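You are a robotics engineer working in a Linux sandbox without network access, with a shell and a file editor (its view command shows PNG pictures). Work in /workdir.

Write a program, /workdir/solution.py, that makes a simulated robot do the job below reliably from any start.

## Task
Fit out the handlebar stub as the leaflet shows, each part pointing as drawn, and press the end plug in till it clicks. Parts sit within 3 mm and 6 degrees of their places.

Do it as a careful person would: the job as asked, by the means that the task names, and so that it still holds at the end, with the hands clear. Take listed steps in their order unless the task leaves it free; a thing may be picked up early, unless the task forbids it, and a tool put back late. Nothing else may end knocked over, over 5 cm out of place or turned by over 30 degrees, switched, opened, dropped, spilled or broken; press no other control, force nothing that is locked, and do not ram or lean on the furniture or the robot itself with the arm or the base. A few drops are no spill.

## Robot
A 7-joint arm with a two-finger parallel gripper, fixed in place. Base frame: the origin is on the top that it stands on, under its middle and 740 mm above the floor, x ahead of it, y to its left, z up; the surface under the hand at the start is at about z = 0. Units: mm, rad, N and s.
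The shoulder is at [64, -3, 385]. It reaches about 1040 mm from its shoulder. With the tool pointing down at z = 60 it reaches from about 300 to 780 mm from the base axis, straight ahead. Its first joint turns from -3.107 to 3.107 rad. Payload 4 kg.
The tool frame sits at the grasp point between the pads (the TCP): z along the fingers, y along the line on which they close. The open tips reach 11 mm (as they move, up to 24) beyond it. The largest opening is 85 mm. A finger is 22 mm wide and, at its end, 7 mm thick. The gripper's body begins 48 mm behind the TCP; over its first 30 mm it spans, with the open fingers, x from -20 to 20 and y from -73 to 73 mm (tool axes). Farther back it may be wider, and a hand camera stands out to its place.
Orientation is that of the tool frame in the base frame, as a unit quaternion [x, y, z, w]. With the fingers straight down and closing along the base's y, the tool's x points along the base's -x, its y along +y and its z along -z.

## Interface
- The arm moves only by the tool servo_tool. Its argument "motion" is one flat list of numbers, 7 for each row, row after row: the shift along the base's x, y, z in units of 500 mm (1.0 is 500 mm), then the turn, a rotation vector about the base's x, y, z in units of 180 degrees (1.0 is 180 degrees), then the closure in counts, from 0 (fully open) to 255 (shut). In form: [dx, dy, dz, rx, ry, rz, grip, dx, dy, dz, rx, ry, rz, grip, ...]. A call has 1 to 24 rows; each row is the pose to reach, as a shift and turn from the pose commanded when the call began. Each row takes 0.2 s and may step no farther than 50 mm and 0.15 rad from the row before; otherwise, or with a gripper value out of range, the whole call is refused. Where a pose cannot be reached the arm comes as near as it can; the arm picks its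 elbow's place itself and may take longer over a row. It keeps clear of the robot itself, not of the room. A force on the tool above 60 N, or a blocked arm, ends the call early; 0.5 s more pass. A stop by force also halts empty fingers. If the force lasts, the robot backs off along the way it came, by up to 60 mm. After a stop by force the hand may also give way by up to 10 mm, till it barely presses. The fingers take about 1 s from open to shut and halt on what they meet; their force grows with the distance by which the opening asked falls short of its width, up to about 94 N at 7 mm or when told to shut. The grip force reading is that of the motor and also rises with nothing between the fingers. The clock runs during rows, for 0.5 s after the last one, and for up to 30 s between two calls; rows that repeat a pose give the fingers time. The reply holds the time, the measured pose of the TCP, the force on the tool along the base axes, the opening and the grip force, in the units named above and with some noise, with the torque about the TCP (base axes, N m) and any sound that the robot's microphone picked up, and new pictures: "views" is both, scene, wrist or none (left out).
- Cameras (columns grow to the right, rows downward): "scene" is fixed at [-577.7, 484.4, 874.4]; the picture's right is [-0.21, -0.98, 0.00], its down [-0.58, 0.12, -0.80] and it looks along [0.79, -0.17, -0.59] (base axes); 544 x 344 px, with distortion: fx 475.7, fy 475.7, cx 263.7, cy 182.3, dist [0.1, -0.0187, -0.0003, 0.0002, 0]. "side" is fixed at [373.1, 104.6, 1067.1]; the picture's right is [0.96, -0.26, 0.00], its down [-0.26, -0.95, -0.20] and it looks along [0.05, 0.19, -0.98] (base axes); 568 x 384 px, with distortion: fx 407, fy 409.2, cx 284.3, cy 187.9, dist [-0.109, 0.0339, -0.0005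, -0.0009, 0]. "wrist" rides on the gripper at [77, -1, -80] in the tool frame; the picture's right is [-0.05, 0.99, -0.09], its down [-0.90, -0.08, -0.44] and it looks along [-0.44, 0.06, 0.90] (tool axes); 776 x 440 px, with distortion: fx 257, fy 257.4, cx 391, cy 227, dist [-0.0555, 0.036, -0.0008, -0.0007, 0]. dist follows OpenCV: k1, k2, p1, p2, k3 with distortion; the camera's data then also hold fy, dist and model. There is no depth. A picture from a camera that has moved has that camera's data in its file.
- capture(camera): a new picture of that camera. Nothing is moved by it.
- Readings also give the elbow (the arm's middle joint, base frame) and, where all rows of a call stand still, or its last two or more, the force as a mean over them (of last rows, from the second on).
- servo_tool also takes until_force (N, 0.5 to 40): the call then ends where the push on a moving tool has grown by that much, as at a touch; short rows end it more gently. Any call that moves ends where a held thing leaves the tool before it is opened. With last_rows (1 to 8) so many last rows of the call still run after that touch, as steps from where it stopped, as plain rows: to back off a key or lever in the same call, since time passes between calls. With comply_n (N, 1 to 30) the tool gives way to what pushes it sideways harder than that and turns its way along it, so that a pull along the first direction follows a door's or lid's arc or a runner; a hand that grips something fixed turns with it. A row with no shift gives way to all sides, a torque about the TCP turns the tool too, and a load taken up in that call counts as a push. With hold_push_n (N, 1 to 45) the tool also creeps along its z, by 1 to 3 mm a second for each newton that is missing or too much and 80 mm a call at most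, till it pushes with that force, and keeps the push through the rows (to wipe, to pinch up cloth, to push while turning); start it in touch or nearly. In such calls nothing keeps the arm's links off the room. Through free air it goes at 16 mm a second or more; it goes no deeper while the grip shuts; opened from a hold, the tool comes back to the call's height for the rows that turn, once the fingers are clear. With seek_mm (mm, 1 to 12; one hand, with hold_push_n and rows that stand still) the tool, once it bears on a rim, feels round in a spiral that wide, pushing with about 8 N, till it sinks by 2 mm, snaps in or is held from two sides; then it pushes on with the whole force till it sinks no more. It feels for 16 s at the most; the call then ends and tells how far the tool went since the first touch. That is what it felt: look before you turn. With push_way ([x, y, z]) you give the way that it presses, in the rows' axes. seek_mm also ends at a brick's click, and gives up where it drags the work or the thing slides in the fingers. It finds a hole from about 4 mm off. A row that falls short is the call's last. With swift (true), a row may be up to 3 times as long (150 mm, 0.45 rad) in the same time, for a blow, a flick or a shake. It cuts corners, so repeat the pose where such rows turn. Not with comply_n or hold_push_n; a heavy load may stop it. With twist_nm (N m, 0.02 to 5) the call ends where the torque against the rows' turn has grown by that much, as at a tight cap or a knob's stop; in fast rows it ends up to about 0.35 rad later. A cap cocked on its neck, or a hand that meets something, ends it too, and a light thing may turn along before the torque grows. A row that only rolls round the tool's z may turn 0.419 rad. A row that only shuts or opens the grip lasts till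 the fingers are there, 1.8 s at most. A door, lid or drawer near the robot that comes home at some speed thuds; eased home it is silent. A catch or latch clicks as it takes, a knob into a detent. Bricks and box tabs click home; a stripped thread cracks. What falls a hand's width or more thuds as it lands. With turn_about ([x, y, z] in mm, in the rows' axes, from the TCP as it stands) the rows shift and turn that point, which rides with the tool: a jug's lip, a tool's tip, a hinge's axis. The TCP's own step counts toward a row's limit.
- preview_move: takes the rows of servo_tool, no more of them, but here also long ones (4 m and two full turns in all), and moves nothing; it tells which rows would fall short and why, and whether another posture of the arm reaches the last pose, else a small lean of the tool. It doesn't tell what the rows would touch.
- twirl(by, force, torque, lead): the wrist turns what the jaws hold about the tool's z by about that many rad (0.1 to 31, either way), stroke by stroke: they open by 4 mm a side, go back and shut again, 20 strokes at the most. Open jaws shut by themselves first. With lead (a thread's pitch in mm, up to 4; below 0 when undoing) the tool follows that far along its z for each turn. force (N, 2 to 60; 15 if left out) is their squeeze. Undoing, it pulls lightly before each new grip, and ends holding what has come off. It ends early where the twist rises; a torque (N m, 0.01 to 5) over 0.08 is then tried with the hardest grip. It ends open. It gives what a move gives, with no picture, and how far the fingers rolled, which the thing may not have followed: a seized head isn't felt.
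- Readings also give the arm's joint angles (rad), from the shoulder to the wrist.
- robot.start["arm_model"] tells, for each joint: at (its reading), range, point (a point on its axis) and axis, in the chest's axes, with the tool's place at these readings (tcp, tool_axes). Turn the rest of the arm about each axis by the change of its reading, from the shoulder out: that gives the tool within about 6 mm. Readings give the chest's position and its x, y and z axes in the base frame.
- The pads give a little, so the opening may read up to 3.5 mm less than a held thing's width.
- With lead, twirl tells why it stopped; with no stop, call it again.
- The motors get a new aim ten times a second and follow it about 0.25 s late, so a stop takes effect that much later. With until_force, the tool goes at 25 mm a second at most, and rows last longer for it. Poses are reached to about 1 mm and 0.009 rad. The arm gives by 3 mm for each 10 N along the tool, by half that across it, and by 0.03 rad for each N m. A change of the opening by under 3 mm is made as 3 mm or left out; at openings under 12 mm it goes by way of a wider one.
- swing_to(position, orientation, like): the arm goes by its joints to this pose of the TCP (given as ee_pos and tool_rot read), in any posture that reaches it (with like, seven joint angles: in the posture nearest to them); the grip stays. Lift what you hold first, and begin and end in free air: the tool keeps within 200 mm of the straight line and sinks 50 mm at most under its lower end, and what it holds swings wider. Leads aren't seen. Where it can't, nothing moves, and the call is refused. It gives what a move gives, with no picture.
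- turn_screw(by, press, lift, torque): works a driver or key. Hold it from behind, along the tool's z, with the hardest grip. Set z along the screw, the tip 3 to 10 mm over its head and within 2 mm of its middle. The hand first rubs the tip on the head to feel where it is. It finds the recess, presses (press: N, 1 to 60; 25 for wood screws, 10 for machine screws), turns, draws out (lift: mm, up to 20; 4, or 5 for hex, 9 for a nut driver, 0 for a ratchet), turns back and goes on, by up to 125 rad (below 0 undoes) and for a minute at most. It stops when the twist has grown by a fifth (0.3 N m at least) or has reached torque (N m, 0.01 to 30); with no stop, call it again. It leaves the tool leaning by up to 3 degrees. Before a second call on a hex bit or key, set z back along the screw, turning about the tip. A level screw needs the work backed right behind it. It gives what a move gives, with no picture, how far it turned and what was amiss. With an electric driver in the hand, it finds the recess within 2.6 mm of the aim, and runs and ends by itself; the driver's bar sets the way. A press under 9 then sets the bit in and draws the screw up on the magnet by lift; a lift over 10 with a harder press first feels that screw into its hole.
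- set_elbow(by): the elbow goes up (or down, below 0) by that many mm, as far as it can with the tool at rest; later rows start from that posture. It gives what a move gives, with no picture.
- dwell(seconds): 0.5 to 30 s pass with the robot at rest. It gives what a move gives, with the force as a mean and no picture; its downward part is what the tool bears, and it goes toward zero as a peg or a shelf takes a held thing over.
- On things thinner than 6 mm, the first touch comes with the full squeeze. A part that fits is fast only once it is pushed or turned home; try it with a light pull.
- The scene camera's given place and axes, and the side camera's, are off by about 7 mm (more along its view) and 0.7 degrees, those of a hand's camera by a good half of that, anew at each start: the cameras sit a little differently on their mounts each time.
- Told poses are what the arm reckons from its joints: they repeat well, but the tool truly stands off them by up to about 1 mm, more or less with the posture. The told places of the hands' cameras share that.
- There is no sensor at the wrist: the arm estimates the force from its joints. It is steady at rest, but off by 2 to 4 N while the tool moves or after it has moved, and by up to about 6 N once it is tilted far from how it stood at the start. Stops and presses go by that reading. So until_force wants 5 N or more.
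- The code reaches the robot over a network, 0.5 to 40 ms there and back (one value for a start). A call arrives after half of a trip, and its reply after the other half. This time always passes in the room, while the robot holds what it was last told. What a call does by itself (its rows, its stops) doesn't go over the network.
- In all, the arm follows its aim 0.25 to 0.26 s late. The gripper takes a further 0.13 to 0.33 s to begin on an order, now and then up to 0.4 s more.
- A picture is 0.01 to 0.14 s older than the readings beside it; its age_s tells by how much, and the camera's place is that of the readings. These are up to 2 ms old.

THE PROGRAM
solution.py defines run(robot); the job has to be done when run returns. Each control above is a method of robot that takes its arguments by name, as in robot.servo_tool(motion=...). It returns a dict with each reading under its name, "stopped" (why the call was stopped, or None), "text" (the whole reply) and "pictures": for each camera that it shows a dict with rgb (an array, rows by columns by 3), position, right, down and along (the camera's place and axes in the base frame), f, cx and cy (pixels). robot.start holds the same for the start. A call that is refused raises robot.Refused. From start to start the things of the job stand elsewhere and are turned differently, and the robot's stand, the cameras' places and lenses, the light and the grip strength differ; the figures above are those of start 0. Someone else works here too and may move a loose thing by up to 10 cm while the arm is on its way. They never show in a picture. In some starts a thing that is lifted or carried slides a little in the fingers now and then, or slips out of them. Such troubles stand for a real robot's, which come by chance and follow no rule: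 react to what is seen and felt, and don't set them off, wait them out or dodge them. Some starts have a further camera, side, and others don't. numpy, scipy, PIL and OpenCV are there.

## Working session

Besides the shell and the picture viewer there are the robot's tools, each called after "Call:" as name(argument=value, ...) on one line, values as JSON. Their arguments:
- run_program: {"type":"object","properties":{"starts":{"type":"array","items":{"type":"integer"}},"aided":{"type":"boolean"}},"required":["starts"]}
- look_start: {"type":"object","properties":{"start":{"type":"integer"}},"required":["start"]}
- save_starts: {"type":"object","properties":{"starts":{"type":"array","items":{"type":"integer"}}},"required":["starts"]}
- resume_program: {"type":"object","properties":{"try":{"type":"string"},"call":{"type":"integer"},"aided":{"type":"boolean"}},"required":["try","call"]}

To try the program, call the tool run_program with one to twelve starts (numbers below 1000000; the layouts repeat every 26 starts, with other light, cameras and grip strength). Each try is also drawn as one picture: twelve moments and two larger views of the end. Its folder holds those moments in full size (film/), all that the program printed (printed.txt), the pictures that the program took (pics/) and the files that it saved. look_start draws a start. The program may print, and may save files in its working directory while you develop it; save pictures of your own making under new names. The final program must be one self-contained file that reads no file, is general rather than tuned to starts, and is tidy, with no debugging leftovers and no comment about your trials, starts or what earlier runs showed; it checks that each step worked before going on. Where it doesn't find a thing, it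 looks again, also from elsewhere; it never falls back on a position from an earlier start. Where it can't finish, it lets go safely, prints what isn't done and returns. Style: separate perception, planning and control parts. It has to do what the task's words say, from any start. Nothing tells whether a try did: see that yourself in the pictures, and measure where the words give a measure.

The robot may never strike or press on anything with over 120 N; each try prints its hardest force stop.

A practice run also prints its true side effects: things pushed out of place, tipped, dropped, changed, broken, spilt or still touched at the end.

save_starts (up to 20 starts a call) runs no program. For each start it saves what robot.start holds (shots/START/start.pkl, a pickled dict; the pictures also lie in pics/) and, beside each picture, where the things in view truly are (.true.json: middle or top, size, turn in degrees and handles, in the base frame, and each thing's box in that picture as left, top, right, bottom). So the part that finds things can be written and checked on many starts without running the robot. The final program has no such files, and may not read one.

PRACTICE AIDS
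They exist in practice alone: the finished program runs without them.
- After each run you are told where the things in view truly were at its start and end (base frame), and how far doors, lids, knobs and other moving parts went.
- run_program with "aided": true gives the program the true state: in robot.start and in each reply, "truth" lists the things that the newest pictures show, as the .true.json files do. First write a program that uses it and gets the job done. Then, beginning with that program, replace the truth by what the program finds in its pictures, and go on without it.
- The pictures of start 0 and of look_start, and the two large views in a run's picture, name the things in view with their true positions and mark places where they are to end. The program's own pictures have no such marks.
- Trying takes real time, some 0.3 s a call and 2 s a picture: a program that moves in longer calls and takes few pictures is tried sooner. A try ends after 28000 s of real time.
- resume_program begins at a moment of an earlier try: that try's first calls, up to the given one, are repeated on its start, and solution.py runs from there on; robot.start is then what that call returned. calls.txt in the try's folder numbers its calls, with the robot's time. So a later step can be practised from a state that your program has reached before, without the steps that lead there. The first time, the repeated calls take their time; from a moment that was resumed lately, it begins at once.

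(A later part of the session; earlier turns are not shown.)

```bash
cd /workdir; ls runs | tail -8; d=$(ls -d runs/052*29*); grep -n "PLAN end plug" $d/log.txt | head; awk '/PLAN end plug/{f=1} f' $d/log.txt | cut -c1-200 | grep -v "swing" | head -120
```

```text
051_start26
051_start27
051_start28
052_start23
052_start29
052_start30
052_start31
055_start29
1081:PLAN end plug stub [((0, 0, 4), 0, 0, 0) open 48 n2 c0.00 at [466.0, 347.0, 9.0] tilt 0] [((0, 0, 4), 0, 0, 0) open 39 n2 c0.20 at [453.0, 264.0, 218.0] tilt 0] 0.2s
1188:PLAN end plug SHIFT [[-0.0, -2.0, -4.0] w30 lean 15 open 48 n2 c5.67 at [548.0, 16.0, 2.0] tilt 179] [[-0.0, -2.0, -4.0] w30 lean -61 open 48 n2 c0.90 at [285.0, 365.0, 10.0] tilt 105] 24.3s
1241:PLAN end plug SHIFT [[1.0, 0.0, 12.0] w30 lean -15 open 48 n2 c0.83 at [300.0, 365.0, 7.0] tilt 66] [[1.0, 0.0, 12.0] w30 lean 51 open 48 n2 c0.00 at [567.0, 65.0, 9.0] tilt 0] 2.8s
1338:PLAN end plug SHIFT [[-0.0, 3.0, -6.0] w30 lean 30 open 48 n2 c6.82 at [235.0, 207.0, 2.0] tilt 179] [[-0.0, 3.0, -6.0] w30 lean -44 open 48 n2 c0.00 at [567.0, 65.0, 10.0] tilt 105] 15.5s
1382:PLAN end plug SHIFT [[1.0, -0.0, 12.0] w30 lean 15 open 48 n2 c0.83 at [551.0, 65.0, 7.0] tilt 70] [[1.0, -0.0, 12.0] w30 lean -55 open 48 n2 c0.00 at [567.0, 65.0, 9.0] tilt 0] 2.1s
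1430:PLAN end plug stub [((0, 0, 4), 0, 0, 0) open 48 n2 c0.00 at [568.0, 65.0, 9.0] tilt 0] [((0, 0, 4), 0, 0, 0) open 39 n2 c0.20 at [453.0, 264.0, 218.0] tilt 0] 0.1s
1653:PLAN end plug DRAG [[8.0, 3.0, 9.0] w31 lean 25 open 49 n2 c0.00 at [228.0, 476.0, 10.0] tilt 13] [[8.0, 3.0, 9.0] w31 lean 25 open 49 n2 c0.00 at [288.0, 372.0, 10.0] tilt 13] 3.2s
1787:PLAN end plug DRAG [[-4.0, -7.0, 9.0] w30 lean -25 open 48 n2 c0.00 at [227.0, 477.0, 9.0] tilt 0] [[-4.0, -7.0, 9.0] w30 lean -25 open 48 n2 c0.00 at [287.0, 373.0, 9.0] tilt 0] 4.4s
1920:PLAN end plug DRAG [[-7.0, -4.0, 9.0] w30 lean -25 open 48 n2 c0.00 at [227.0, 477.0, 9.0] tilt 0] [[-7.0, -4.0, 9.0] w30 lean -25 open 48 n2 c0.24 at [287.0, 373.0, 9.0] tilt 0] 4.5s
2053:PLAN end plug DRAG [[2.0, 8.0, 9.0] w30 lean -25 open 48 n2 c0.00 at [227.0, 477.0, 9.0] tilt 0] [[2.0, 8.0, 9.0] w30 lean -25 open 48 n2 c0.24 at [287.0, 373.0, 9.0] tilt 0] 4.5s
PLAN end plug stub [((0, 0, 4), 0, 0, 0) open 48 n2 c0.00 at [466.0, 347.0, 9.0] tilt 0] [((0, 0, 4), 0, 0, 0) open 39 n2 c0.20 at [453.0, 264.0, 218.0] tilt 0] 0.2s
      #805 2040s servo 3r [0.0, 0.0, 0.0] -> [465.7, 347.2, 321.7] F [-0.0, 0.0, -2.0] w 47.9 0.0     
      #806 2041s servo 5r [0.0, 0.0, -90.6] -> [466.5, 347.6, 230.3] F [-2.0, 0.0, -2.0] w 47.9 0.1     
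      #807 2042s servo 1r [0.0, 0.0, 0.0] -> [466.3, 347.5, 230.7] F [-2.0, 0.0, -2.0] w 47.9 0.1 PIC    
    follow top end plug  d [0.2, -0.0, -0.0] rot [-0.0, 0.0, -0.0] sup 0.78>0.78   | err [-0.6, -0.9, -1.7] yaw 0.0 tilt 0/0
      #808 2044s servo 5r [0.2, -0.0, -100.0] -> [466.4, 346.7, 130.1] F [-0.0, 0.0, -1.0] w 47.9 0.1     
      #809 2045s servo 1r [0.0, 0.0, 0.0] -> [466.3, 347.2, 130.6] F [-0.0, 1.0, -1.0] w 47.9 0.0 PIC    
    follow top end plug  d [0.1, -0.1, 0.0] rot [-0.0, 0.0, -0.0] sup 0.77>0.78   | err [-0.5, -0.9, -1.7] yaw 0.0 tilt 0/0
      #810 2048s servo 15r [0.1, -0.1, -60.0] 10 -> [467.2, 346.9, 71.0] F [-2.0, 1.0, -2.0] w 47.9 0.1     
      #811 2049s servo 1r [0.0, 0.0, 0.0] -> [466.9, 346.8, 70.9] F [-1.0, 1.0, -2.0] w 47.9 0.0 PIC    
    follow top end plug  d [0.0, -0.1, 0.1] rot [-0.0, 0.0, -0.0] sup 0.82>0.84   | err [-0.5, -1.1, -1.6] yaw 0.0 tilt 0/0
      #812 2052s servo 10r [0.0, -0.1, -39.9] 10 -> [466.8, 346.5, 30.6] F [0.0, 2.0, -2.0] w 47.9 0.1     
      #813 2053s servo 1r [0.0, 0.0, 0.0] -> [466.8, 346.5, 31.0] F [0.0, 2.0, -2.0] w 47.9 0.1 PIC    
    follow top end plug  d [0.1, 0.1, 0.1] rot [-0.0, 0.0, -0.0] sup 0.68>0.70   | err [-0.4, -1.0, -1.5] yaw 0.0 tilt 0/0
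      #814 2055s servo 3r [0.0, 0.0, 0.0] -> [466.9, 346.5, 31.1] F [0.0, 2.0, -2.0] w 29.7 23.9     
    route (39, [274, 274, 290, 290, 290, 290, 290, 290, 290, 290, 290]) 0.0s
      #815 2060s servo 24r [-1.0, -6.5, 242.7] -> [465.0, 340.5, 273.4] F [-2.0, 0.0, -2.0] w 29.7 23.8     
      #816 2065s servo 24r [-4.2, -26.4, 16.8] -> [461.4, 314.2, 290.3] F [-0.0, 2.0, -1.0] w 29.7 23.8     
      #817 2071s servo 24r [-4.2, -26.4, 0.0] -> [457.2, 287.8, 290.5] F [-1.0, 1.0, -2.0] w 29.7 24.1     
      #818 2076s servo 22r [-3.9, -24.2, 0.0] -> [453.4, 263.7, 290.4] F [-0.0, 0.0, -3.0] w 29.7 24.0     
      #819 2076s servo 2r [0.0, 0.0, -17.0] -> [453.5, 262.8, 273.4] F [-2.0, 0.0, -2.0] w 29.7 23.8     
      #820 2077s servo 1r [0.0, 0.0, 0.0] -> [453.2, 263.0, 273.7] F [-2.0, 0.0, -2.0] w 29.7 23.5 PIC    
    follow hand end plug  d [-0.1, -0.0, -0.0] rot [0.0, 0.0, 0.0] sup 0.42>0.43   | err [-0.2, 0.1, -1.9] yaw 0.0 tilt 0/0
    tube [-0.17, 0.1, 0.01]
      #821 2078s servo 2r [-0.7, 0.1, -16.9] -> [452.8, 263.7, 256.2] F [-3.0, 0.0, -0.0] w 29.7 23.4     
      #822 2079s servo 1r [0.0, 0.0, 0.0] -> [452.9, 263.7, 256.7] F [-3.0, 0.0, -0.0] w 29.7 23.2 PIC    
    follow hand end plug  d [-0.1, 0.0, -0.0] rot [-0.0, 0.0, 0.0] sup 0.46>0.47   | err [-0.6, -0.3, -0.8] yaw 0.0 tilt 0/0
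    tube [0.12, -0.02, -0.01]
      #823 2080s servo 1r [0.4, -0.1, -1.1] -> [453.0, 263.5, 255.6] F [-3.0, 0.0, -0.0] w 29.7 23.9     
    rim 251.4 end [452.9, 263.5, 240.5]
      #824 2084s servo 16r [0.0, 0.0, -12.0] 15 -> [452.4, 263.7, 247.7] F [-4.0, -1.0, 8.0] w 29.7 23.2     
      #825 2086s servo 7r [0.5, -0.2, -4.3] 15 -> [453.6, 263.7, 245.5] F [-6.0, -1.0, 12.0] w 29.7 23.0     
      #826 2087s servo 1r [0.0, 0.0, 0.0] -> [453.7, 263.7, 245.0] F [-6.0, -0.0, 11.0] w 29.7 23.2 PIC    
    follow hand end plug  d [2.0, -0.0, -4.1] rot [-0.6, 1.7, 0.0] sup 0.30>0.62   | err [2.1, -0.1, 1.6] yaw 0.0 tilt 2/2
!! Step 8, end plug: it didn't go onto the tube.
      #827 2089s servo 6r [0.8, 0.2, 78.0] -> [453.9, 263.6, 317.2] F [0.0, -0.0, -3.0] w 29.7 22.8     
      #828 2090s servo 1r [-0.2, 0.1, 4.2] -> [453.8, 263.6, 321.6] F [1.0, -0.0, -3.0] w 29.7 22.5     
      #830 2093s servo 5r [0.0, 0.0, -48.0] -> [451.6, 262.8, 268.8] F [-2.0, 0.0, -1.0] w 29.7 22.4     
      #831 2094s servo 1r [0.0, 0.0, 0.0] -> [451.5, 262.6, 269.3] F [-2.0, 0.0, -1.0] w 29.7 22.3 PIC    
    follow hand end plug  d [-0.1, -0.0, -0.1] rot [-0.0, 0.0, 0.0] sup 0.34>0.37   | err [2.2, 0.4, 0.8] yaw 0.0 tilt 0/4
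    tube [-0.28, -0.06, 0.02]
      #832 2095s servo 2r [-0.2, -0.1, -17.0] -> [450.7, 262.9, 252.0] F [-3.0, 1.0, -1.0] w 29.7 22.4     
      #833 2096s servo 1r [0.0, 0.0, 0.0] -> [451.4, 262.7, 252.6] F [-3.0, 1.0, -1.0] w 29.7 22.5 PIC    
    follow hand end plug  d [-0.1, -0.0, -0.1] rot [-0.0, 0.0, 0.0] sup 0.35>0.38   | err [2.0, 0.5, 1.2] yaw 0.0 tilt 0/4
    tube [0.08, 0.03, -0.01]
      #834 2097s servo 1r [0.4, 0.1, -1.1] -> [451.3, 262.7, 251.5] F [-3.0, 1.0, -1.0] w 29.7 22.8     
    rim 247.3 end [451.7, 262.8, 236.3]
      #835 2101s servo 16r [0.0, 0.0, -12.0] 15 -> [455.2, 264.1, 247.0] F [1.0, 1.0, 11.0] w 29.7 22.4     
      #836 2104s servo 14r [-3.5, -1.3, -7.7] 15 -> [456.0, 264.3, 241.4] F [7.0, 4.0, 12.0] w 29.7 23.1     
      #837 2107s servo 12r [-4.3, -1.5, -2.1] 15 -> [451.8, 263.1, 238.8] F [7.0, 5.0, 10.0] w 29.0 22.5     
      #838 2108s servo 1r [0.0, 0.0, 0.0] -> [451.7, 263.1, 238.8] F [7.0, 5.0, 10.0] w 29.0 21.8 PIC    
    follow hand end plug LOST d [0.0, 0.0, 0.0] rot [0.0, 0.0, 0.0] sup 0.26>0.26   | err [-0.7, -0.1, -8.6] yaw 0.0 tilt 0/22
!! Step 8, end plug: it isn't in the fingers as it was taken.
      #839 2110s servo 6r [-0.0, 0.3, 78.0] -> [443.9, 260.0, 306.9] F [-3.0, 1.0, -4.0] w 29.0 21.2     
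      #840 2111s servo 2r [7.8, 3.1, 10.4] -> [452.0, 263.3, 318.4] F [-4.0, 1.0, -3.0] w 29.0 21.7     
    set_down [((0, 0, 4), 0, 0, 0) open 48 n2 c0.00 at [567.0, 65.0, 9.0] tilt 0]
      #842 2115s servo 1r [0.0, 0.0, 0.0] -> [565.8, 64.6, 317.3] F [0.0, 1.0, -4.0] w 29.0 22.3 PIC    
    follow hand end plug  d [2.0, 0.0, -6.0] rot [0.2, -12.1, 0.1] sup 0.20>0.44   | err [0.5, 0.0, -1.4] yaw 0.0 tilt 12/12
!! Step 8, end plug: it slid in the fingers.
      #843 2116s servo 1r [0.2, -0.1, 0.0] -> [565.8, 64.6, 317.3] F [0.0, 1.0, -4.0] w 29.0 21.8     
    set_down [((0, 0, 4), 0, 0, 0) open 48 n2 c0.00 at [567.0, 65.0, 9.0] tilt 0]
      #845 2119s servo 1r [0.0, 0.0, 0.0] -> [561.2, 63.3, 309.9] F [-0.0, 2.0, -4.0] w 29.0 22.0 PIC    
    follow hand end plug  d [0.0, 0.0, -0.0] rot [0.0, -0.0, 0.0] sup 0.39>0.39   | err [-0.6, 0.1, -2.4] yaw 0.0 tilt 0/0
      #846 2122s servo 10r [-0.0, 0.0, -240.7] -> [561.0, 63.9, 144.3] F [-1.0, -1.0, -2.0] w 22.8 0.0  thud stopped in row 7: the held thing left the tool; the commanded pose is now the measured one 
!! Step 8, end plug: it slipped out of the fingers.
    forget end plug
      #847 2124s servo 3r [0.0, 0.0, 0.0] -> [561.1, 63.9, 144.3] F [-1.0, -1.0, -2.0] w 47.9 0.0     
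      #848 2126s servo 12r [0.1, 0.0, 166.0] -> [560.8, 63.7, 310.1] F [-0.0, 1.0, -2.0] w 47.5 0.2     
      #849 2128s servo 3r [0.0, 0.0, 0.0] -> [560.8, 63.8, 310.1] F [-0.0, 1.0, -2.0] w 85.1 0.0     
      #853 2138s servo 1r [0.0, 0.0, 0.0] -> [373.1, 258.1, 310.7] F [-1.0, 1.0, -2.0] w 85.1 0.0 PIC    
      #857 2147s servo 1r [0.0, 0.0, 0.0] -> [488.3, 335.1, 310.4] F [-2.0, -0.0, -4.0] w 85.1 0.0 PIC    
      #860 2155s servo 1r [0.0, 0.0, 0.0] -> [498.1, 197.2, 310.2] F [-0.0, 0.0, -2.0] w 85.1 0.1 PIC    
    follow stub gear shifter  d [-0.1, 0.0, 0.0] rot [-0.0, -0.0, 0.1] sup 0.52>0.52 off 0.1 1.2 merit 0.56  | err [-0.0, -0.5, -1.6] yaw 0.2 tilt 0/0
    follow stub brake lever  d [0.1, -0.0, 0.0] rot [-0.1, -0.0, -0.1] sup 0.53>0.53 off 0.1 -0.1 merit 0.54  | err [0.1, -1.7, -1.7] yaw -1.1 tilt 0/0
    follow stub bell  d [0.0, -0.1, 0.0] rot [0.0, 0.0, -0.1] sup 0.55>0.55 off 0.1 -3.5 merit 0.53  | err [-0.4, -0.6, -2.0] yaw 0.5 tilt 0/0
    follow stub bar end  d [0.1, -0.0, 0.4] rot [0.0, 0.1, -0.0] sup 0.65>0.67 off 0.8 0.3 merit 0.69  | err [0.3, -2.6, -0.5] yaw 0.3 tilt 0/179
      #861 2159s servo 3r [0.0, 0.0, 0.0] -> [498.1, 197.2, 310.3] F [-0.0, 0.0, -2.0] w 85.1 0.1     
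      #866 2173s servo 1r [0.0, 0.0, 0.0] -> [511.7, 108.5, 322.8] F [-1.0, 3.0, -1.0] w 85.1 0.1 PIC    
      #869 2180s servo 1r [0.0, 0.0, 0.0] -> [610.0, 121.3, 323.0] F [-3.0, 1.0, -3.0] w 85.1 0.1 PIC    
      #872 2186s servo 1r [0.0, 0.0, 0.0] -> [622.7, 22.6, 323.4] F [-1.0, 3.0, -2.0] w 85.1 0.1 PIC    
      #875 2193s servo 1r [0.0, 0.0, 0.0] -> [524.1, 10.1, 323.4] F [1.0, 2.0, -0.0] w 85.1 0.0 PIC    
    locate end plug [548.1, 16.5, 2.0] yaw -149.9 up [-0.0, -0.01, -1.0] 0.5 0.8s  | err [-19.9, -48.6, -292.7] yaw 0.0 tilt 179/0
PLAN end plug SHIFT [[-0.0, -2.0, -4.0] w30 lean 15 open 48 n2 c5.67 at [548.0, 16.0, 2.0] tilt 179] [[-0.0, -2.0, -4.0] w30 lean -61 open 48 n2 c0.90 at [285.0, 365.0, 10.0] tilt 105] 24.3s
      #881 2236s servo 3r [0.0, 0.0, 0.0] -> [547.5, 18.0, 310.7] F [-1.0, -0.0, -2.0] w 48.5 0.0     
      #882 2237s servo 5r [0.0, 0.0, -90.8] -> [547.5, 17.6, 219.6] F [-1.0, 1.0, -2.0] w 48.5 0.1     
      #883 2238s servo 1r [0.0, 0.0, 0.0] -> [547.2, 17.3, 219.7] F [-1.0, 1.0, -2.0] w 48.5 0.0 PIC    
    follow lying end plug  d [0.4, -0.7, 0.0] rot [-0.1, -0.0, -0.0] sup 0.62>0.68   | err [-19.5, -49.3, -292.7] yaw 0.0 tilt 179/0
      #884 2240s servo 5r [0.4, -0.7, -100.0] -> [548.2, 17.4, 119.7] F [-0.0, 2.0, -1.0] w 48.5 0.1     
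      #885 2240s servo 1r [0.0, 0.0, 0.0] -> [547.8, 16.6, 119.6] F [-0.0, 2.0, -1.0] w 48.5 0.1 PIC    
    follow lying end plug  d [0.1, -0.1, 0.0] rot [0.2, -0.0, 0.0] sup 0.61>0.63   | err [-19.3, -49.4, -292.7] yaw 0.0 tilt 179/0
      #886 2244s servo 16r [0.1, -0.2, -60.0] 10 -> [548.3, 17.1, 60.0] F [-1.0, 0.0, 2.0] w 48.5 0.1     
      #887 2245s servo 1r [0.0, 0.0, 0.0] -> [548.3, 17.0, 60.0] F [-1.0, -0.0, 2.0] w 48.5 0.0 PIC    
    follow lying end plug  d [0.0, -0.1, 0.6] rot [0.2, -0.3, 0.0] sup 0.49>0.57   | err [-19.3, -49.5, -292.1] yaw 0.0 tilt 179/0
      #888 2248s servo 11r [-0.1, -0.1, -39.4] 10 -> [548.0, 16.8, 20.0] F [-2.0, -2.0, -1.0] w 48.5 0.1     
      #889 2249s servo 1r [0.0, 0.0, 0.0] -> [547.8, 16.7, 20.1] F [-2.0, -2.0, -0.0] w 48.5 0.1 PIC    
    follow lying end plug  d [-0.3, 0.5, 1.1] rot [0.4, -0.1, 0.0] sup 0.35>0.50   | err [-19.6, -48.9, -291.0] yaw 0.0 tilt 179/0
      #890 2251s servo 3r [0.0, 0.0, 0.0] -> [547.8, 16.7, 20.3] F [-2.0, -2.0, -1.0] w 29.7 24.2     
    set_down [[-0.0, -2.0, -4.0] w30 lean -61 open 48 n2 c0.90 at [285.0, 365.0, 10.0] tilt 105]
    route (44, [71, 71, 140, 233, 247, 248, 248, 248, 224, 224]) 0.0s
      #891 2256s servo 24r [-48.9, 69.4, 104.0] -> [498.8, 85.5, 124.5] F [-0.0, 0.0, -2.0] w 29.7 23.7     
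      #892 2262s servo 24r [-57.2, 81.1, 121.3] -> [441.3, 167.0, 245.7] F [-0.0, 0.0, -0.0] w 29.7 24.3     
      #893 2267s servo 24r [-68.6, 97.4, 2.1] -> [372.6, 264.2, 247.6] F [3.0, 0.0, -1.0] w 29.7 23.7     
      #894 2272s servo 24r [-65.7, 93.3, -23.2] -> [307.6, 357.7, 224.6] F [1.0, -1.0, 0.0] w 29.7 23.5     
      #895 2273s servo 2r [-5.7, 8.1, -0.0] -> [301.5, 365.7, 223.9] F [-0.0, -0.0, -0.0] w 29.7 23.7     
      #896 2274s servo 1r [0.0, 0.0, 0.0] -> [301.8, 365.5, 224.0] F [-0.0, -0.0, -0.0] w 29.7 23.3 PIC    
    follow hand end plug  d [-0.9, -0.1, 0.6] rot [0.7, 6.3, -0.3] sup 0.35>0.62   | err [-0.3, -0.1, -1.6] yaw 0.0 tilt 98/101
!! Step 8, end plug: it slid in the fingers.
      #897 2276s servo 6r [-0.1, -0.4, 82.1] -> [301.4, 365.8, 306.8] F [1.0, 0.0, -3.0] w 29.7 23.3     
    set_down [[-0.0, -1.0, -4.0] w30 lean -59 open 48 n2 c0.63 at [285.0, 365.0, 10.0] tilt 100]
      #899 2282s servo 1r [0.0, 0.0, 0.0] -> [300.8, 365.2, 306.9] F [1.0, 0.0, -2.0] w 29.7 23.2 PIC    
    follow hand end plug  d [-0.0, -0.0, -0.0] rot [0.0, -0.0, -0.0] sup 0.63>0.63   | err [-0.3, 0.3, -1.2] yaw 0.0 tilt 100/102
      #900 2285s servo 11r [-0.0, 0.0, -240.7] -> [301.2, 365.6, 66.4] F [-0.0, -1.0, 0.0] w 29.7 23.3     
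      #901 2288s servo 12r [0.0, 0.0, -47.0] 10 -> [300.8, 365.4, 19.3] F [0.0, 1.0, 0.0] w 29.7 23.5     
      #902 2290s servo 10r [0.0, 0.0, -4.0] 6 -> [301.0, 365.7, 17.2] F [0.0, 1.0, 5.0] w 29.7 23.7     
      #903 2292s servo 3r [0.0, 0.0, 0.0] -> [301.0, 365.7, 17.2] F [0.0, 2.0, -0.0] w 47.5 0.1     
    forget end plug
      #904 2297s servo 20r [0.1, 0.3, 291.7] -> [301.4, 365.2, 307.1] F [-1.0, 1.0, -2.0] w 47.5 0.1     
      #905 2298s servo 3r [0.0, 0.0, 0.0] -> [300.3, 365.7, 306.9] F [-1.0, 2.0, -2.0] w 85.1 0.1     
      #907 2302s servo 1r [0.0, 0.0, 0.0] -> [217.2, 349.4, 323.4] F [-1.0, 2.0, -2.0] w 85.1 0.0 PIC    
      #912 2314s servo 1r [0.0, 0.0, 0.0] -> [353.4, 382.0, 323.4] F [-2.0, 1.0, -2.0] w 85.1 0.0 PIC    
```

```bash
cd /workdir; d=$(ls -d runs/052*29*); sed -n '1430,1800p' $d/log.txt | grep -v "swing" | grep -E "!!|PLAN|locate|follow hand|thud|press| 15 |forget|stub end plug" | cut -c1-190 | head -60; ls $d; cat $d/printed.txt | tail -5
```

```text
PLAN end plug stub [((0, 0, 4), 0, 0, 0) open 48 n2 c0.00 at [568.0, 65.0, 9.0] tilt 0] [((0, 0, 4), 0, 0, 0) open 39 n2 c0.20 at [453.0, 264.0, 218.0] tilt 0] 0.1s
    follow hand end plug  d [-0.1, 0.0, -0.1] rot [-0.0, -0.0, -0.0] sup 0.41>0.44   | err [-0.2, -0.2, -1.5] yaw 0.0 tilt 0/0
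    follow hand end plug  d [0.0, 0.0, 0.0] rot [-0.0, 0.0, 0.0] sup 0.53>0.53   | err [-0.2, -0.2, -1.5] yaw 0.0 tilt 0/0
      #1080 2736s servo 16r [0.0, 0.0, -12.0] 15 -> [453.4, 263.7, 247.3] F [-5.0, 0.0, 7.0] w 30.0 23.8     
      #1081 2738s servo 7r [0.4, -0.2, -4.1] 15 -> [454.3, 264.0, 245.4] F [-4.0, -1.0, 10.0] w 30.0 23.8     
    follow hand end plug  d [2.2, 0.0, -4.3] rot [-0.2, 1.8, 0.0] sup 0.28>0.61   | err [2.2, 0.1, 2.2] yaw 0.0 tilt 2/3
!! Step 8, end plug: it didn't go onto the tube.
    follow hand end plug  d [-0.0, -0.0, 0.0] rot [-0.0, 0.0, -0.0] sup 0.43>0.43   | err [2.1, -0.4, 1.1] yaw 0.0 tilt 0/4
    follow hand end plug  d [0.1, -0.0, 0.1] rot [0.0, -0.0, 0.0] sup 0.39>0.42   | err [2.1, -0.5, 1.9] yaw 0.0 tilt 0/4
      #1091 2752s servo 16r [0.0, 0.0, -12.0] 15 -> [456.9, 263.7, 245.3] F [5.0, -1.0, 10.0] w 29.7 23.0     
      #1092 2756s servo 14r [-4.9, -0.4, -6.2] 15 -> [456.3, 263.7, 241.6] F [12.0, -0.0, 11.0] w 29.7 22.4     
      #1093 2759s servo 13r [-4.3, -0.4, -2.5] 15 -> [451.9, 263.6, 239.0] F [11.0, -1.0, 11.0] w 29.0 22.5     
    follow hand end plug  d [2.5, 0.0, -5.0] rot [0.0, -12.1, 0.0] sup 0.21>0.45   | err [1.9, -0.2, -0.6] yaw 0.0 tilt 12/17
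!! Step 8, end plug: it didn't go onto the tube.
    follow hand end plug  d [1.0, 0.0, -0.4] rot [0.4, 11.0, 0.0] sup 0.12>0.45   | err [-2.0, -0.5, -1.7] yaw 0.0 tilt 11/10
!! Step 8, end plug: it slid in the fingers.
    follow hand end plug  d [-0.1, 0.0, -0.1] rot [0.0, 0.0, 0.0] sup 0.38>0.40   | err [-0.9, -0.3, -1.1] yaw 0.0 tilt 0/1
    follow hand end plug  d [-0.0, 0.0, -0.0] rot [0.0, 0.0, 0.0] sup 0.49>0.50   | err [-0.6, -0.4, -2.0] yaw 0.0 tilt 0/1
      #1107 2778s servo 16r [0.0, 0.0, -12.0] 15 -> [447.3, 263.3, 238.1] F [-3.0, -1.0, 8.0] w 29.0 21.8     
      #1108 2780s servo 7r [0.9, 0.0, -4.4] 15 -> [447.6, 263.3, 237.6] F [-6.0, -2.0, 15.0] w 29.0 22.7     
    follow hand end plug  d [0.0, -0.0, 0.0] rot [-0.0, -0.0, -0.0] sup 0.48>0.48   | err [-1.0, -0.6, -1.2] yaw 0.0 tilt 0/2
    follow stub end plug LOST d [0.0, 0.0, 0.0] rot [0.0, 0.0, 0.0] sup 0.09>0.09 off 0.0 0.0 merit 0.17  | err [-3.7, 0.5, -12.1] yaw 0.0 tilt 0/44
    locate on stub end plug None 0.3s 
    forget end plug
    locate end plug None None 1.4s 
    locate end plug None None 2.5s 
    locate end plug None None 0.5s 
    locate end plug None None 0.3s 
    locate end plug None None 0.5s 
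    locate end plug None None 0.4s 
    locate end plug [228.3, 476.3, 10.0] yaw -75.2 up [0.03, 0.22, 0.98] 0.46 1.5s  | err [-229.7, 213.2, -215.5] yaw 0.0 tilt 13/44
PLAN end plug DRAG [[8.0, 3.0, 9.0] w31 lean 25 open 49 n2 c0.00 at [228.0, 476.0, 10.0] tilt 13] [[8.0, 3.0, 9.0] w31 lean 25 open 49 n2 c0.00 at [288.0, 372.0, 10.0] tilt 13] 3.2s
    forget end plug
!! Step 8, end plug: things aren't where they were.
    locate end plug None None 0.3s 
    locate end plug None None 3.2s 
    locate end plug None None 0.6s 
    locate end plug None None 0.4s 
    locate end plug None None 0.4s 
    locate end plug None None 0.4s 
    locate end plug [227.2, 477.0, 8.5] yaw 75.0 up [0.0, -0.0, 1.0] 0.44 0.5s  | err [-229.8, 214.0, -217.8] yaw 0.0 tilt 0/44
PLAN end plug DRAG [[-4.0, -7.0, 9.0] w30 lean -25 open 48 n2 c0.00 at [227.0, 477.0, 9.0] tilt 0] [[-4.0, -7.0, 9.0] w30 lean -25 open 48 n2 c0.00 at [287.0, 373.0, 9.0] tilt 0] 4.4s
    forget end plug
!! Step 8, end plug: things aren't where they were.
calls.txt
film
film.png
log.txt
pics
printed.txt
rec.pkl
solution.py
```

```bash
cd /workdir; d=$(ls -d runs/052*29*); grep -n "#110[3-9]\|#111[0-4]" -A1 $d/log.txt | cut -c1-190 | head -40; cat dev/t46.py; python dev/t46.py plug 05 | cut -c1-220
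```

```text
1496:      #1103 2772s servo 1r [0.0, 0.0, 0.0] -> [447.8, 263.6, 263.7] F [-0.0, 1.0, -0.0] w 29.0 21.9 PIC    
1497-    follow hand end plug  d [-0.1, 0.0, -0.1] rot [0.0, 0.0, 0.0] sup 0.38>0.40   | err [-0.9, -0.3, -1.1] yaw 0.0 tilt 0/1
--
1499:      #1104 2773s servo 2r [-0.3, 0.1, -17.0] -> [448.1, 263.5, 246.5] F [0.0, 1.0, -0.0] w 29.0 21.9     
1500:      #1105 2774s servo 1r [0.0, 0.0, 0.0] -> [448.1, 263.5, 246.8] F [0.0, 1.0, -0.0] w 29.0 21.6 PIC    
1501-    follow hand end plug  d [-0.0, 0.0, -0.0] rot [0.0, 0.0, 0.0] sup 0.49>0.50   | err [-0.6, -0.4, -2.0] yaw 0.0 tilt 0/1
--
1503:      #1106 2775s servo 1r [0.7, -0.1, -1.1] -> [447.9, 263.5, 245.5] F [0.0, 1.0, -1.0] w 29.0 22.2     
1504-    rim 241.7 end [448.2, 263.3, 230.7]
1505:      #1107 2778s servo 16r [0.0, 0.0, -12.0] 15 -> [447.3, 263.3, 238.1] F [-3.0, -1.0, 8.0] w 29.0 21.8     
1506:      #1108 2780s servo 7r [0.9, 0.0, -4.4] 15 -> [447.6, 263.3, 237.6] F [-6.0, -2.0, 15.0] w 29.0 22.7     
1507:      #1109 2781s servo 1r [0.0, 0.0, 0.0] -> [447.6, 263.3, 237.6] F [-6.0, -2.0, 15.0] w 29.0 22.0 PIC    
1508-    follow hand end plug  d [0.0, -0.0, 0.0] rot [-0.0, -0.0, -0.0] sup 0.48>0.48   | err [-1.0, -0.6, -1.2] yaw 0.0 tilt 0/2
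1509:      #1110 2782s servo 1r [0.0, 0.0, -3.9] 12 -> [447.7, 263.4, 237.6] F [-8.0, -4.0, 23.0] w 29.0 22.2     
1510:      #1111 2783s servo 2r [-0.1, -0.1, -3.9] 12 -> [449.3, 263.7, 238.1] F [1.0, 1.0, 1.0] w 29.0 21.8   touch  
1511:      #1112 2785s servo 3r [0.0, 0.0, 0.0] -> [449.0, 263.6, 237.0] F [1.0, 1.0, -1.0] w 39.3 0.1     
1512:      #1113 2786s servo 5r [-0.3, -0.1, 73.6] -> [448.8, 263.9, 310.8] F [-0.0, 0.0, -3.0] w 39.3 0.0     
1513:      #1114 2788s servo 3r [0.0, 0.0, 0.0] -> [448.9, 263.9, 310.6] F [-0.0, 0.0, -2.0] w 85.1 0.0     
1514-      #1115 2791s swing  -> [430.2, 263.2, 312.1] F [-0.0, -1.0, -3.0] w 85.1 0.0     
import glob,re,os,sys
name=sys.argv[1]
for d in sorted(sum([glob.glob('/workdir/runs/'+a+'*') for a in sys.argv[2:]],[])):
    if not os.path.exists(d+'/log.txt'): continue
    on=False; rim=None; out=[]; prev=0
    for l in open(d+'/log.txt'):
        if l.startswith('PLAN'): on=name in l[:20]
        m=re.match(r'\s+rim (\S+)',l)
        if on and m: rim=float(m[1]); out.append(f'|{prev:.0f}N'); n=0
        m=re.search(r'#(\d+) (\d+)s (\w+) (\d+)r.*-> \[(.*?), (.*?), (.*?)\] F \[(.*?), (.*?), (.*?)\] w (\S+) (\S+)',l)
        if m: prev=float(m[12])
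        if m and rim:
            if float(m[12])<0.5 or float(m[7])>rim+10: rim=None
            elif 'PIC' not in l: out.append(f"{float(m[7])-rim:.1f}:{float(m[10]):.0f}"+'t'*('touch' in l))
    if out: print(d[14:],' '.join(out[:30]))
050_start18 |22N -7.0:6
050_start19 |50N -3.3:7 -6.5:12 -6.5:12
050_start24 |55N -3.7:9 -6.5:13 -6.5:13
051_start26 |37N -3.8:10 -6.7:12
051_start27 |48N -3.5:8 -7.1:10
051_start28 |56N -3.9:8 -8.0:9
052_start23 |31N -6.6:5
052_start29 |24N -3.7:8 -5.9:12 |23N -0.3:11 -5.9:12 -8.5:10 |24N -3.9:7 -5.8:10 |23N -1.8:10 -5.5:11 -8.1:11 |22N -3.6:8 -4.1:15 -4.1:23 -3.6:1t
052_start31 |55N -7.3:2
```

```bash
cd /workdir; cat dev/rp.py; ls -t dev | head -30; tail -30 runs/055_start29/solution.py | cut -c1-200 | tail -12; ls runs/055_start29
```

```text
"""offline replay of a recorded try"""
import sys,glob,pickle,importlib.util; sys.path.insert(0,'/workdir/dev')
import numpy as np, cv2
from u import mont,show
def rundir(r):
    return sorted(glob.glob(f'/workdir/runs/*_start{r}'))[-1] if str(r).isdigit() else '/workdir/runs/'+r
def module(path):
    sp=importlib.util.spec_from_file_location('m'+str(abs(hash(path))),path); m=importlib.util.module_from_spec(sp); sys.modules[sp.name]=m; sp.loader.exec_module(m); return m
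def full(r):
    r=dict(r); r['pictures']={k:dict(p,rgb=cv2.imdecode(p['rgb'],1)) for k,p in r['pictures'].items()}; return r
class End(BaseException): pass
class Replay:
    class Refused(Exception): pass
    def __init__(s,rec,upto): s.rec=rec; s.i=0; s.upto=upto; s.start=full(rec[0][2])
    def __getattr__(s,name):
        def f(**k):
            s.i+=1
            if s.i>s.upto or s.i>=len(s.rec): raise End
            n,kk,r=s.rec[s.i]; assert n==name,(s.i,n,name)
            if isinstance(r,str): raise s.Refused(r)
            return full(r)
        return f
def replay(r,upto=1e9,new=False):
    d=rundir(r); M=module('/workdir/dev/sol.py' if new else d+'/solution.py'); rec=pickle.load(open(d+'/rec.pkl','rb'))
    job=M.Job(M._Proxy(Replay(rec,upto)))
    try: job.run()
    except End: pass
    return M,job
t47.py
final.py
sol.py
t46.py
t45.py
t44.py
t43.py
t42.py
t41.py
src_old3
falls.py
slips.py
x_cycle.py
src_old2
x_wring.py
x_rock.py
x_wall3.py
x_wall2.py
x_wall.py
x_grip11.py
t40.py
x_grip.py
x_grip10.py
x_grip9.py
x_grip8.py
x_grip7.py
x_grip6.py
x_grip5.py
x_grip4.py
t32.py
import numpy as np
def run(robot):
    O,C=(0, 13.1, 31.9, 52.1, 69.5, 85.2), (255, 215, 160, 100, 50, 0)
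    for s in (4,7,10,13,17,22,29.4):
        r=robot.servo_tool(motion=[0,0,0,0,0,0,round(np.interp(29.4-s,O,C))]*3,views='none')
        print(s,r['grip_width'],r['grip_force'],r['ee_pos'])
calls.txt
film
film.png
pics
printed.txt
solution.py
```

```bash
cd /workdir; cat dev/x_cycle.py | head -40; grep -l "pickle\|_pk" dev/*.py dev/*.sh | head -30; cat dev/ed.py; cat dev/sm.py; cat dev/lg.sh
```

```text
COUNT=6
LEAFLET_ORDER=(GRIP,SHIFTER,LEVER,BELL,RING,RING,BAR_END,PLUG)
object.__setattr__(GRIP,'slides',tuple((a+52,b) for a,b in GRIP.slides))
def _only(self):
    self.survey(); sc=self.scene; arm=self.arm; n=[0]
    def state():
        t=[t for t in arm.reading.get('truth',[]) if 'grip' in t['name']]
        s=f"w{arm.opening}/{arm.reading['grip_force']:.0f}/F{arm.load:.0f}"
        if t: t=t[0]; s+=f"/c{_r(np.array(t['centre'])-sc.tube_top-48*sc.stub.scale*Z)}/t{min(t['tilt'],180-t['tilt'])}".replace(' ','')
        return s
    def lower(body):
        b=self.track_held().body; log=[]
        for _ in range(4):
            end = arm.height + body.pose.p[2] - self.track_held().body.pose.p[2]
            if arm.height < end + 4 or not self.sink_to(end + 3, 12) or arm.height < end + 20:
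                log.append('END %.0f'%(arm.height-end)); break
            log.append('jam %.0f'%(sc.tube_top[2]-self.track_held().body.pose.p[2]))
            self.uncock(); log.append('F%.0f'%arm.load)
        arm.look()
        print('TRY ON','wall' if self.hold.grasp.by_wall else 'across',state(),'est tilt',round(angle_between(b.axis,Z)/DEG,1),*log)
        n[0]+=1
        self.hold.offers=0; self.withdraw(); raise Setback('next')
    self.lower=lower
    th=self.thread_on
    def thread(rim):
        print('   over',state()); th(rim)
    self.thread_on=thread
    for _ in range(26):
        try:
            if n[0]>=COUNT and not self.hold or sc.stack: break
            self.step(1)
        except Impasse as e:
            print(e); n[0]+=2
        except Setback as e:
            print(e)
    self.recover()
Job.run=_only
dev/d.py
dev/dims.py
dev/e3.py
dev/leaf.py
dev/lib0.py
dev/m1.py
dev/m2.py
dev/measure.py
dev/ov.py
dev/pics.py
dev/rp.py
dev/sc.py
dev/shots.py
dev/sol.py
dev/t12.py
dev/t21.py
dev/t25.py
dev/t26.py
dev/t27.py
dev/t28.py
dev/t3.py
dev/t33.py
dev/t4.py
dev/t41.py
dev/t42.py
dev/t43.py
dev/t44.py
dev/t45.py
dev/t47.py
dev/u.py
def sub(f,a,b):
    f='/workdir/src/'+f.removesuffix('.py')+'.py'; s=open(f).read(); assert s.count(a)==1,(f,a,s.count(a)); open(f,'w').write(s.replace(a,b))
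def between(f,a,b,new):
    f='/workdir/src/'+f.removesuffix('.py')+'.py'; s=open(f).read(); assert s.count(a)==1,(f,a,s.count(a)); i=s.index(a); j=s.index(b,i+1) if b else len(s); open(f,'w').write(s[:i]+new+s[j:])
"""sm.py run... : one-paragraph summary per try"""
import sys,re,glob,os
for r in sys.argv[1:]:
  for d in (sorted(glob.glob(f'/workdir/runs/*_start{r}'))[-1:] if r.isdigit() else sorted(glob.glob(f'/workdir/runs/{r}*'),key=lambda d:int(d.split('start')[1]))):
    out=[]; last={}
    for l in open(d+'/log.txt'):
        l=l.strip()
        if l.startswith('PLAN'):
            m=re.match(r'PLAN (?:\w+ )?(\w+) (stub|SHIFT|DRAG) \[(?:\(\(.*?\), (-?\d+))?',l); out.append((m[1]+{'SHIFT':'>','DRAG':' DRAG ','stub':':'}[m[2]]+(m[3] or 'tip')) if m else 'NOPLAN')
        elif l.startswith('!!'): out.append('!'+' '.join(l[3:].split(': ')[-1].split()[:3]).replace('it ',''))
        elif l.startswith('MB'): out.append(l)
        elif l.startswith('STRAI'): out.append('STRAIGHTEN')
        elif 'REFUSED' in l: out.append('REF')
        elif l.startswith('locate') and 'None' in l: out.append('none')
        elif l.startswith('#'):
            for k in('thud','snap'):
                if k in l: out.append(k)
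            if re.search(r'3r \[0.0, 0.0, 0.0\] \d+ 4 ',l.replace('-0.0','0.0')): out.append('seek')
        elif l.startswith('follow stub'):
            m=re.search(r'stub (?:\w+ )?(\w+) +(LOST)? d.*off (\S+) (\S+) merit (\S+)(.*yaw (\S+))?',l); last[m[1]]=f"{m[3]}/{m[4]}"+(f"({m[7]})" if m[7] and m[7]!='0.0' else '')+f"/{m[5]}"+(m[2] or '')
    print(os.path.basename(d),', '.join(out[:60]),'|',' '.join(f'{k} {v}' for k,v in last.items()))
#!/bin/bash
# lg.sh start : compact log of the newest run on that start
d=$(ls -d /workdir/runs/*_start$1 2>/dev/null | tail -1); [ -d /workdir/runs/$1 ] && d=/workdir/runs/$1
sed 's/  */ /g; s/\.0\([],]\)/\1/g; s/, /,/g' $d/log.txt
```

```bash
cd /workdir; grep -h "stub end plug" runs/0[345]*/log.txt | sed 's/.*end plug//' | cut -c1-170 | tail -32
```

```text
  d [0.0, 0.0, 6.7] rot [-0.0, 0.0, -0.0] sup 0.23>0.70 off 6.7 -0.0 merit 0.66  | err [0.6, -1.2, -0.6] yaw 0.0 tilt 0/0
  d [0.0, -0.0, -5.6] rot [-0.0, -0.0, 0.0] sup 0.32>0.77 off 1.1 0.0 merit 0.71  | err [0.6, -1.2, -0.3] yaw 0.0 tilt 0/0
  d [-0.1, -0.1, 7.7] rot [0.1, -0.1, 0.0] sup 0.26>0.72 off 7.7 -0.0 merit 0.74  | err [-0.0, 0.7, -0.5] yaw 0.0 tilt 0/0
  d [0.2, 0.0, -6.0] rot [-0.0, 0.1, 0.0] sup 0.29>0.80 off 1.7 0.0 merit 0.78  | err [-0.8, 0.7, -0.4] yaw 0.0 tilt 0/1
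  d [0.0, -0.0, 6.1] rot [0.0, 0.0, -0.0] sup 0.29>0.75 off 6.1 0.0 merit 0.76  | err [-0.2, -0.1, -1.0] yaw 0.0 tilt 0/0
  d [-0.0, -0.0, -2.7] rot [-0.0, -0.0, -0.0] sup 0.55>0.74 off 3.4 -0.0 merit 0.76  | err [-0.2, -0.1, -0.7] yaw 0.0 tilt 0/0
  d [0.3, -0.0, 6.9] rot [0.0, 0.1, -0.0] sup 0.30>0.77 off 6.9 0.0 merit 0.69  | err [-0.6, -0.7, -1.2] yaw 0.0 tilt 0/1
  d [-0.0, 0.1, -5.9] rot [-0.0, -0.0, 0.0] sup 0.31>0.83 off 0.9 0.0 merit 0.72  | err [-0.6, -0.7, -1.1] yaw 0.0 tilt 0/0
  d [0.3, -0.0, 8.2] rot [0.0, 0.2, -0.0] sup 0.35>0.80 off 8.2 0.0 merit 0.70  | err [-0.5, -0.2, -0.4] yaw 0.0 tilt 0/1
  d [0.1, 0.2, -7.4] rot [-0.0, 0.0, 0.0] sup 0.33>0.86 off 0.8 0.0 merit 0.75  | err [-0.4, -0.1, -0.8] yaw 0.0 tilt 0/2
  d [-0.1, -0.1, 7.6] rot [0.0, -0.0, 0.0] sup 0.26>0.73 off 7.6 -0.0 merit 0.74  | err [0.0, 0.8, -0.7] yaw 0.0 tilt 0/0
  d [0.2, 0.0, -5.5] rot [-0.0, 0.1, -0.0] sup 0.28>0.80 off 2.1 -0.0 merit 0.78  | err [-0.8, 0.8, -0.2] yaw 0.0 tilt 0/1
  d [-0.0, 0.1, 6.4] rot [-0.0, -0.0, 0.0] sup 0.31>0.77 off 6.4 0.0 merit 0.70  | err [-0.1, 0.2, -1.3] yaw 0.0 tilt 0/0
  d [0.1, -0.0, -5.3] rot [-0.0, -0.0, 0.0] sup 0.35>0.80 off 1.1 0.0 merit 0.75  | err [0.0, 0.2, -0.6] yaw 0.0 tilt 0/1
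  d [0.2, 0.0, 7.1] rot [-0.0, 0.0, 0.0] sup 0.31>0.79 off 7.1 -0.0 merit 0.76  | err [-0.3, 0.1, -0.8] yaw 0.0 tilt 0/1
  d [0.2, 0.1, -5.9] rot [-0.0, 0.1, 0.0] sup 0.29>0.83 off 1.2 -0.0 merit 0.79  | err [-0.1, 0.2, -0.7] yaw 0.0 tilt 0/1
  d [0.0, -0.0, 6.9] rot [-0.0, -0.0, 0.0] sup 0.26>0.80 off 6.9 0.0 merit 0.72  | err [0.5, 0.3, -0.6] yaw 0.0 tilt 0/0
  d [-0.0, -0.0, -6.5] rot [-0.0, -0.1, 0.0] sup 0.26>0.87 off 0.4 0.0 merit 0.79  | err [0.5, 0.3, -1.1] yaw 0.0 tilt 0/0
  d [0.2, -0.0, 7.6] rot [0.0, 0.0, 0.0] sup 0.35>0.81 off 7.6 0.0 merit 0.75  | err [-0.5, -0.6, -1.2] yaw 0.0 tilt 0/0
  d [0.1, 0.1, -7.0] rot [-0.0, -0.0, 0.0] sup 0.33>0.87 off 0.5 0.0 merit 0.77  | err [-0.4, -0.5, -0.2] yaw 0.0 tilt 0/0
 LOST d [0.0, 0.0, 0.0] rot [0.0, 0.0, 0.0] sup 0.09>0.09 off 0.0 0.0 merit 0.17  | err [-3.7, 0.5, -12.1] yaw 0.0 tilt 0/44
 None 0.3s 
  d [-0.0, 0.0, 7.0] rot [-0.0, -0.0, 0.0] sup 0.35>0.82 off 7.0 0.0 merit 0.69  | err [-0.5, 0.6, -0.7] yaw 0.0 tilt 0/0
  d [0.0, 0.0, -5.8] rot [-0.0, -0.0, -0.0] sup 0.33>0.88 off 1.2 0.0 merit 0.70  | err [-0.4, 0.6, -0.5] yaw 0.0 tilt 0/0
```

```bash
cd /workdir; cat src/d_find.py src/e_relief.py
```

```text
# =============================================================================
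# Perception: finding things by their colours
# =============================================================================

def spot_stub_feet(views):
    """Places where a teal plate stands out from a warmer top, the likeliest first."""
    pitch = 6.0
    span = np.arange(-840, 841, pitch)
    places = lattice(span, span, [3.0])[:, :, 0]
    offsets = lattice(*[np.arange(-15, 16) * pitch] * 2)
    radius = np.linalg.norm(offsets, axis=2)
    sector = np.floor(np.arctan2(offsets[..., 1], offsets[..., 0]) / (np.pi / 3)) % 6
    masks = [radius < 38] + [(radius > 64) & (radius < 90) & (sector == k) for k in range(6)]
    total, count = 0, 0.3
    for view in views:
        pixels = view.project(places)
        red, green, blue = np.moveaxis(np.log(sample(view.tone, pixels) + 8), 2, 0)
        teal = np.clip(green - red - 2 * np.maximum(blue - green - 0.2, 0), -0.3, 0.4)
        means = [cv2.filter2D(teal, -1, (m / m.sum()).astype(np.float32)) for m in masks]
        seen = view.contains(pixels, 8)
        total += seen * np.tanh(np.maximum(means[0] - np.sort(means[1:], 0)[-2], 0) / 0.2)
        count += seen
    score = total / count * (np.abs(np.linalg.norm(places, axis=2) - 540) < 280)
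    peaks = (score == ndimage.maximum_filter(score, 25)) & (score > 0.12)
    return places[peaks][np.argsort(-score[peaks])]


def tints(tone):
    logs = np.log(tone + 8)
    return np.stack([logs[..., 0] - logs[..., 1], logs[..., 2] - logs[..., 1], logs.max(-1)], -1)


class Palette:
    """How the hand's camera sees the top and white paper, and so all other colours."""

    def __init__(self, views, stub_foot):
        around = stub_foot + np.vstack([circle_samples(r, 0, 5)[:, :3] for r in (75, 100, 125)])
        self.top = np.median(np.vstack([tints(sample(v.tone, v.project(around[v.shows(around)])))
                                        for v in views]), 0)
        others = np.vstack([tints(v.tone[::4, ::4]).reshape(-1, 3) for v in views])
        others = others[(np.linalg.norm((others - self.top)[:, :2], axis=1) > 0.1)
                        & (others[:, 2] < np.log(250))]
        self.white = np.median(others[others[:, 2] > np.percentile(others[:, 2], 75)], 0)

    @lru_cache(12)
    def read(self, view):
        """Each pixel's colour in the terms of COLOURS, and how surely it is the bare top."""
        colour = tints(view.tone)
        unlike = cv2.GaussianBlur(colour - self.top, (0, 0), 0.8)[..., :2] / np.float32((0.07, 0.1))
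        bare = 1 / (1 + (unlike ** 2).sum(2) ** 3)
        weight = bare * (colour[..., 2] > self.top[2] - 0.9)
        light, amount = (cv2.blur(cv2.blur(layer, (61, 61)), (61, 61))
                         for layer in (weight * colour[..., 2], weight))
        colour[..., :2] -= self.white[:2]
        colour[..., 2] = np.maximum(colour[..., 2] - (light + 0.01 * self.top[2]) / (amount + 0.01), -1.5)
        return colour, bare / (1 + ((colour[..., 2] + 0.13) / 0.45) ** 8)

    def bulk(self, view, width):
        """The pixels of things that are wider than this in every way."""
        radius = width / 2 * view.focus[0] / max(view.pose.p[2], 100)
        covered = np.uint8(cv2.blur(self.read(view)[1], (9, 9)) < 0.7)
        depth = cv2.distanceTransform(covered, cv2.DIST_L2, 5)
        return cv2.distanceTransform(np.uint8(depth < radius), cv2.DIST_L2, 5) < radius + 2

    @lru_cache(40)
    def evidence(self, view, name):
        """Per pixel: 1 where it has the named colour, -1 where it is the bare top.
        A vivid colour may be any amount more vivid."""
        colour, bare = self.read(view)
        usual, spread = np.float32(COLOURS[name])
        if np.hypot(*usual[:2]) > 0.5:
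            vividness = np.maximum(colour[..., :2] @ usual[:2] / (usual[:2] @ usual[:2]), 1)
            colour = colour / vividness[..., None] ** np.float32((0.5, 1, 0))
        likeness = np.minimum(2 * np.exp(-0.5 * (((colour - usual) / spread) ** 2).sum(2)), 1)
        return (1 - bare) * (1.3 * likeness - 0.3) - bare * (0.3 if name == "steel" else 1)


class Search:
    """Looks for one shape in some views, beside bodies that are known. If it stands
    alone on the top, these and all bulky things are left out of the pictures."""

    def __init__(self, shape, scale, views, palette, known=(), alone=True):
        self.shape, self.scale, self.views, self.known = shape, scale, views, known
        width = np.ptp(shape.corners, axis=0).min() + 40
        self.open = [np.float32(~(view.mask(known) | palette.bulk(view, width) if alone else view.mask([])))
                     for view in views]
        self.evidence = [{name: palette.evidence(view, name) * unmasked for name in shape.paint}
                         for view, unmasked in zip(views, self.open)]

    def seeds(self, places, allowed, count):
        """Those of a grid of places round which the shape's colours gather most."""
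        seen = sum(sample(o, v.project(places)) for v, o in zip(self.views, self.open))
        pitch, score = places[1, 0, 0] - places[0, 0, 0], 1.0 * (allowed & (seen > 1.5))
        for name in self.shape.paint:
            total = sum(sample(e[name], v.project(places)) for v, e in zip(self.views, self.evidence))
            score *= 0.01 + ndimage.gaussian_filter(np.maximum(total / (seen + len(self.views) / 2), 0), 12 / pitch)
        peaks = (score == ndimage.maximum_filter(score, round(40 / pitch))) & (score > score.max() / 5)
        return places[peaks][np.argsort(-score[peaks])[:count]]

    def weigh(self, turns, middles, stride):
        """The colours' evidence for each place of the middle and each turn."""
        total, centre = np.zeros((len(middles), len(turns))), middles.mean(0)
        for view, evidence in zip(self.views, self.evidence):
            shifts = np.float32(view.project(middles) - view.project(centre))
            for name, (points, normals) in self.shape.paint.items():
                facing = np.float32(unit(view.pose.p - centre) @ turns @ normals[::stride].T)
                arms = (points[::stride] - self.shape.middle) * self.scale
                pixels = np.float32(view.project(centre + arms @ turns.transpose(0, 2, 1)))
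                for k, shown in enumerate(facing > 0.05):
                    found = sample(evidence[name], pixels[k, shown] + shifts[:, None])
                    total[:, k] += found @ facing[k, shown]
        return total

    def guesses(self, seeds, level, rests, yaws, stride=1):
        """Bodies that lie on the top near the seeds, the best in colour first."""
        reach = 4 * round(max(np.ptp(self.shape.corners, axis=0).max() / 9, 3))
        span, found = np.arange(-min(reach, 48), min(reach, 48) + 1, 4), []
        for rest in rests:
            turns = np.array([turn(Z * yaw) @ rest for yaw in yaws])
            height = level + 0.3 + self.shape.standing_height(rest[2]) * self.scale
            for x, y, _ in seeds:
                middles = lattice(x + span, y + span, [height]).reshape(-1, 3)
                total = self.weigh(turns, middles, stride)
                best = total.max(0)
                for k in np.flatnonzero(best >= ndimage.maximum_filter(best, 7, mode="wrap")):
                    origin = middles[total[:, k].argmax()] - turns[k] @ self.shape.middle * self.scale
                    found.append((best[k], Body(self.shape, Pose(turns[k], origin), self.scale)))
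        found.sort(key=lambda guess: -guess[0])
        return [body for total, body in found if total > 0.5 * abs(found[0][0])]

    def colour_share(self, body):
        """How much of what the views show of the body has its colours."""
        total, bound = 0, 3
        for view, evidence, unmasked in zip(self.views, self.evidence, self.open):
            eye = unit(view.pose.p - body.middle) @ body.pose.R
            for name, (points, normals) in self.shape.paint.items():
                points = body.point(points)
                weights = np.maximum(normals @ eye, 0) * view.shows(points, self.known)
                total += sample(evidence[name], view.project(points)) @ weights
                bound += sample(unmasked, view.project(points)) @ weights
        return total / bound

    def merit(self, body):
        """How well colours and edges bear the body out, from 0 to 1."""
        return np.sqrt(max(self.colour_share(body), 0) * support(body, self.views, self.known))

    def best(self, bodies, least):
        """The body of the highest merit, or None if that is too low."""
        merits = [self.merit(body) for body in bodies]
        return bodies[np.argmax(merits)] if max(merits, default=0) > least else None


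class Relief:
    """A height map round the stub. Room is free where the bare top was seen through it."""

    PITCH, LAYER, SLOPE = 6, 10, 3

    def __init__(self, stub_foot):
        span = np.arange(-540, 541, self.PITCH)
        self.cells = lattice(span, span, np.arange(0, 300, self.LAYER)) + stub_foot
        self.places = self.cells[:, :, 0]
        self.free = np.zeros(self.cells.shape[:3], bool)
        self.nearby = np.linalg.norm(self.places - stub_foot, axis=2) < 430

    def carve(self, view, palette):
        bare = ndimage.binary_opening((palette.read(view)[1] > 0.5) & ~view.mask([]), iterations=2)
        patches = ndimage.label(bare)[0]
        bare &= np.bincount(patches.ravel())[patches] > 2500
        unknown = ~self.free[:, :, 0]
        self.free[unknown] |= sample(np.float32(bare), view.project(self.cells[unknown])) > 0.9

    def index(self, points):
        steps = np.rint((points[..., :2] - self.places[0, 0, :2]) / self.PITCH).astype(int)
        return tuple(np.moveaxis(np.clip(steps, 0, len(self.places) - 1), -1, 0))

    def depth_in(self, region):
        return ndimage.distance_transform_edt(region, self.PITCH)

    @property
    def top(self):
        """Where the top is, with the small things that stand on it."""
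        return self.depth_in(self.depth_in(~self.free[:, :, 0]) < 75) > 75

    def heights(self, bodies):
        """How high all but the given bodies may rise. Large things nearby slope away
        like the leaflet; farther off they may be walls."""
        clear = ndimage.minimum_filter1d(self.free, 5, origin=-2, mode="nearest")
        heights = np.where(clear.any(2), clear.argmax(2) * self.LAYER, 600.0) * ~self.free[:, :, 0]
        ramp = 12 + self.SLOPE * self.depth_in(~self.top)
        heights = np.where(~self.top & self.nearby, np.minimum(heights, ramp), heights)
        others = np.ones(heights.shape, bool)
        for body in bodies:
            others[self.index(body.skin)] = False
        heights[self.depth_in(others) < 13] = 0
        heights *= ndimage.binary_opening(heights > 0, np.ones((4, 4)))
        return np.where(heights > 0, heights + self.places[0, 0, 2], -np.inf)
```

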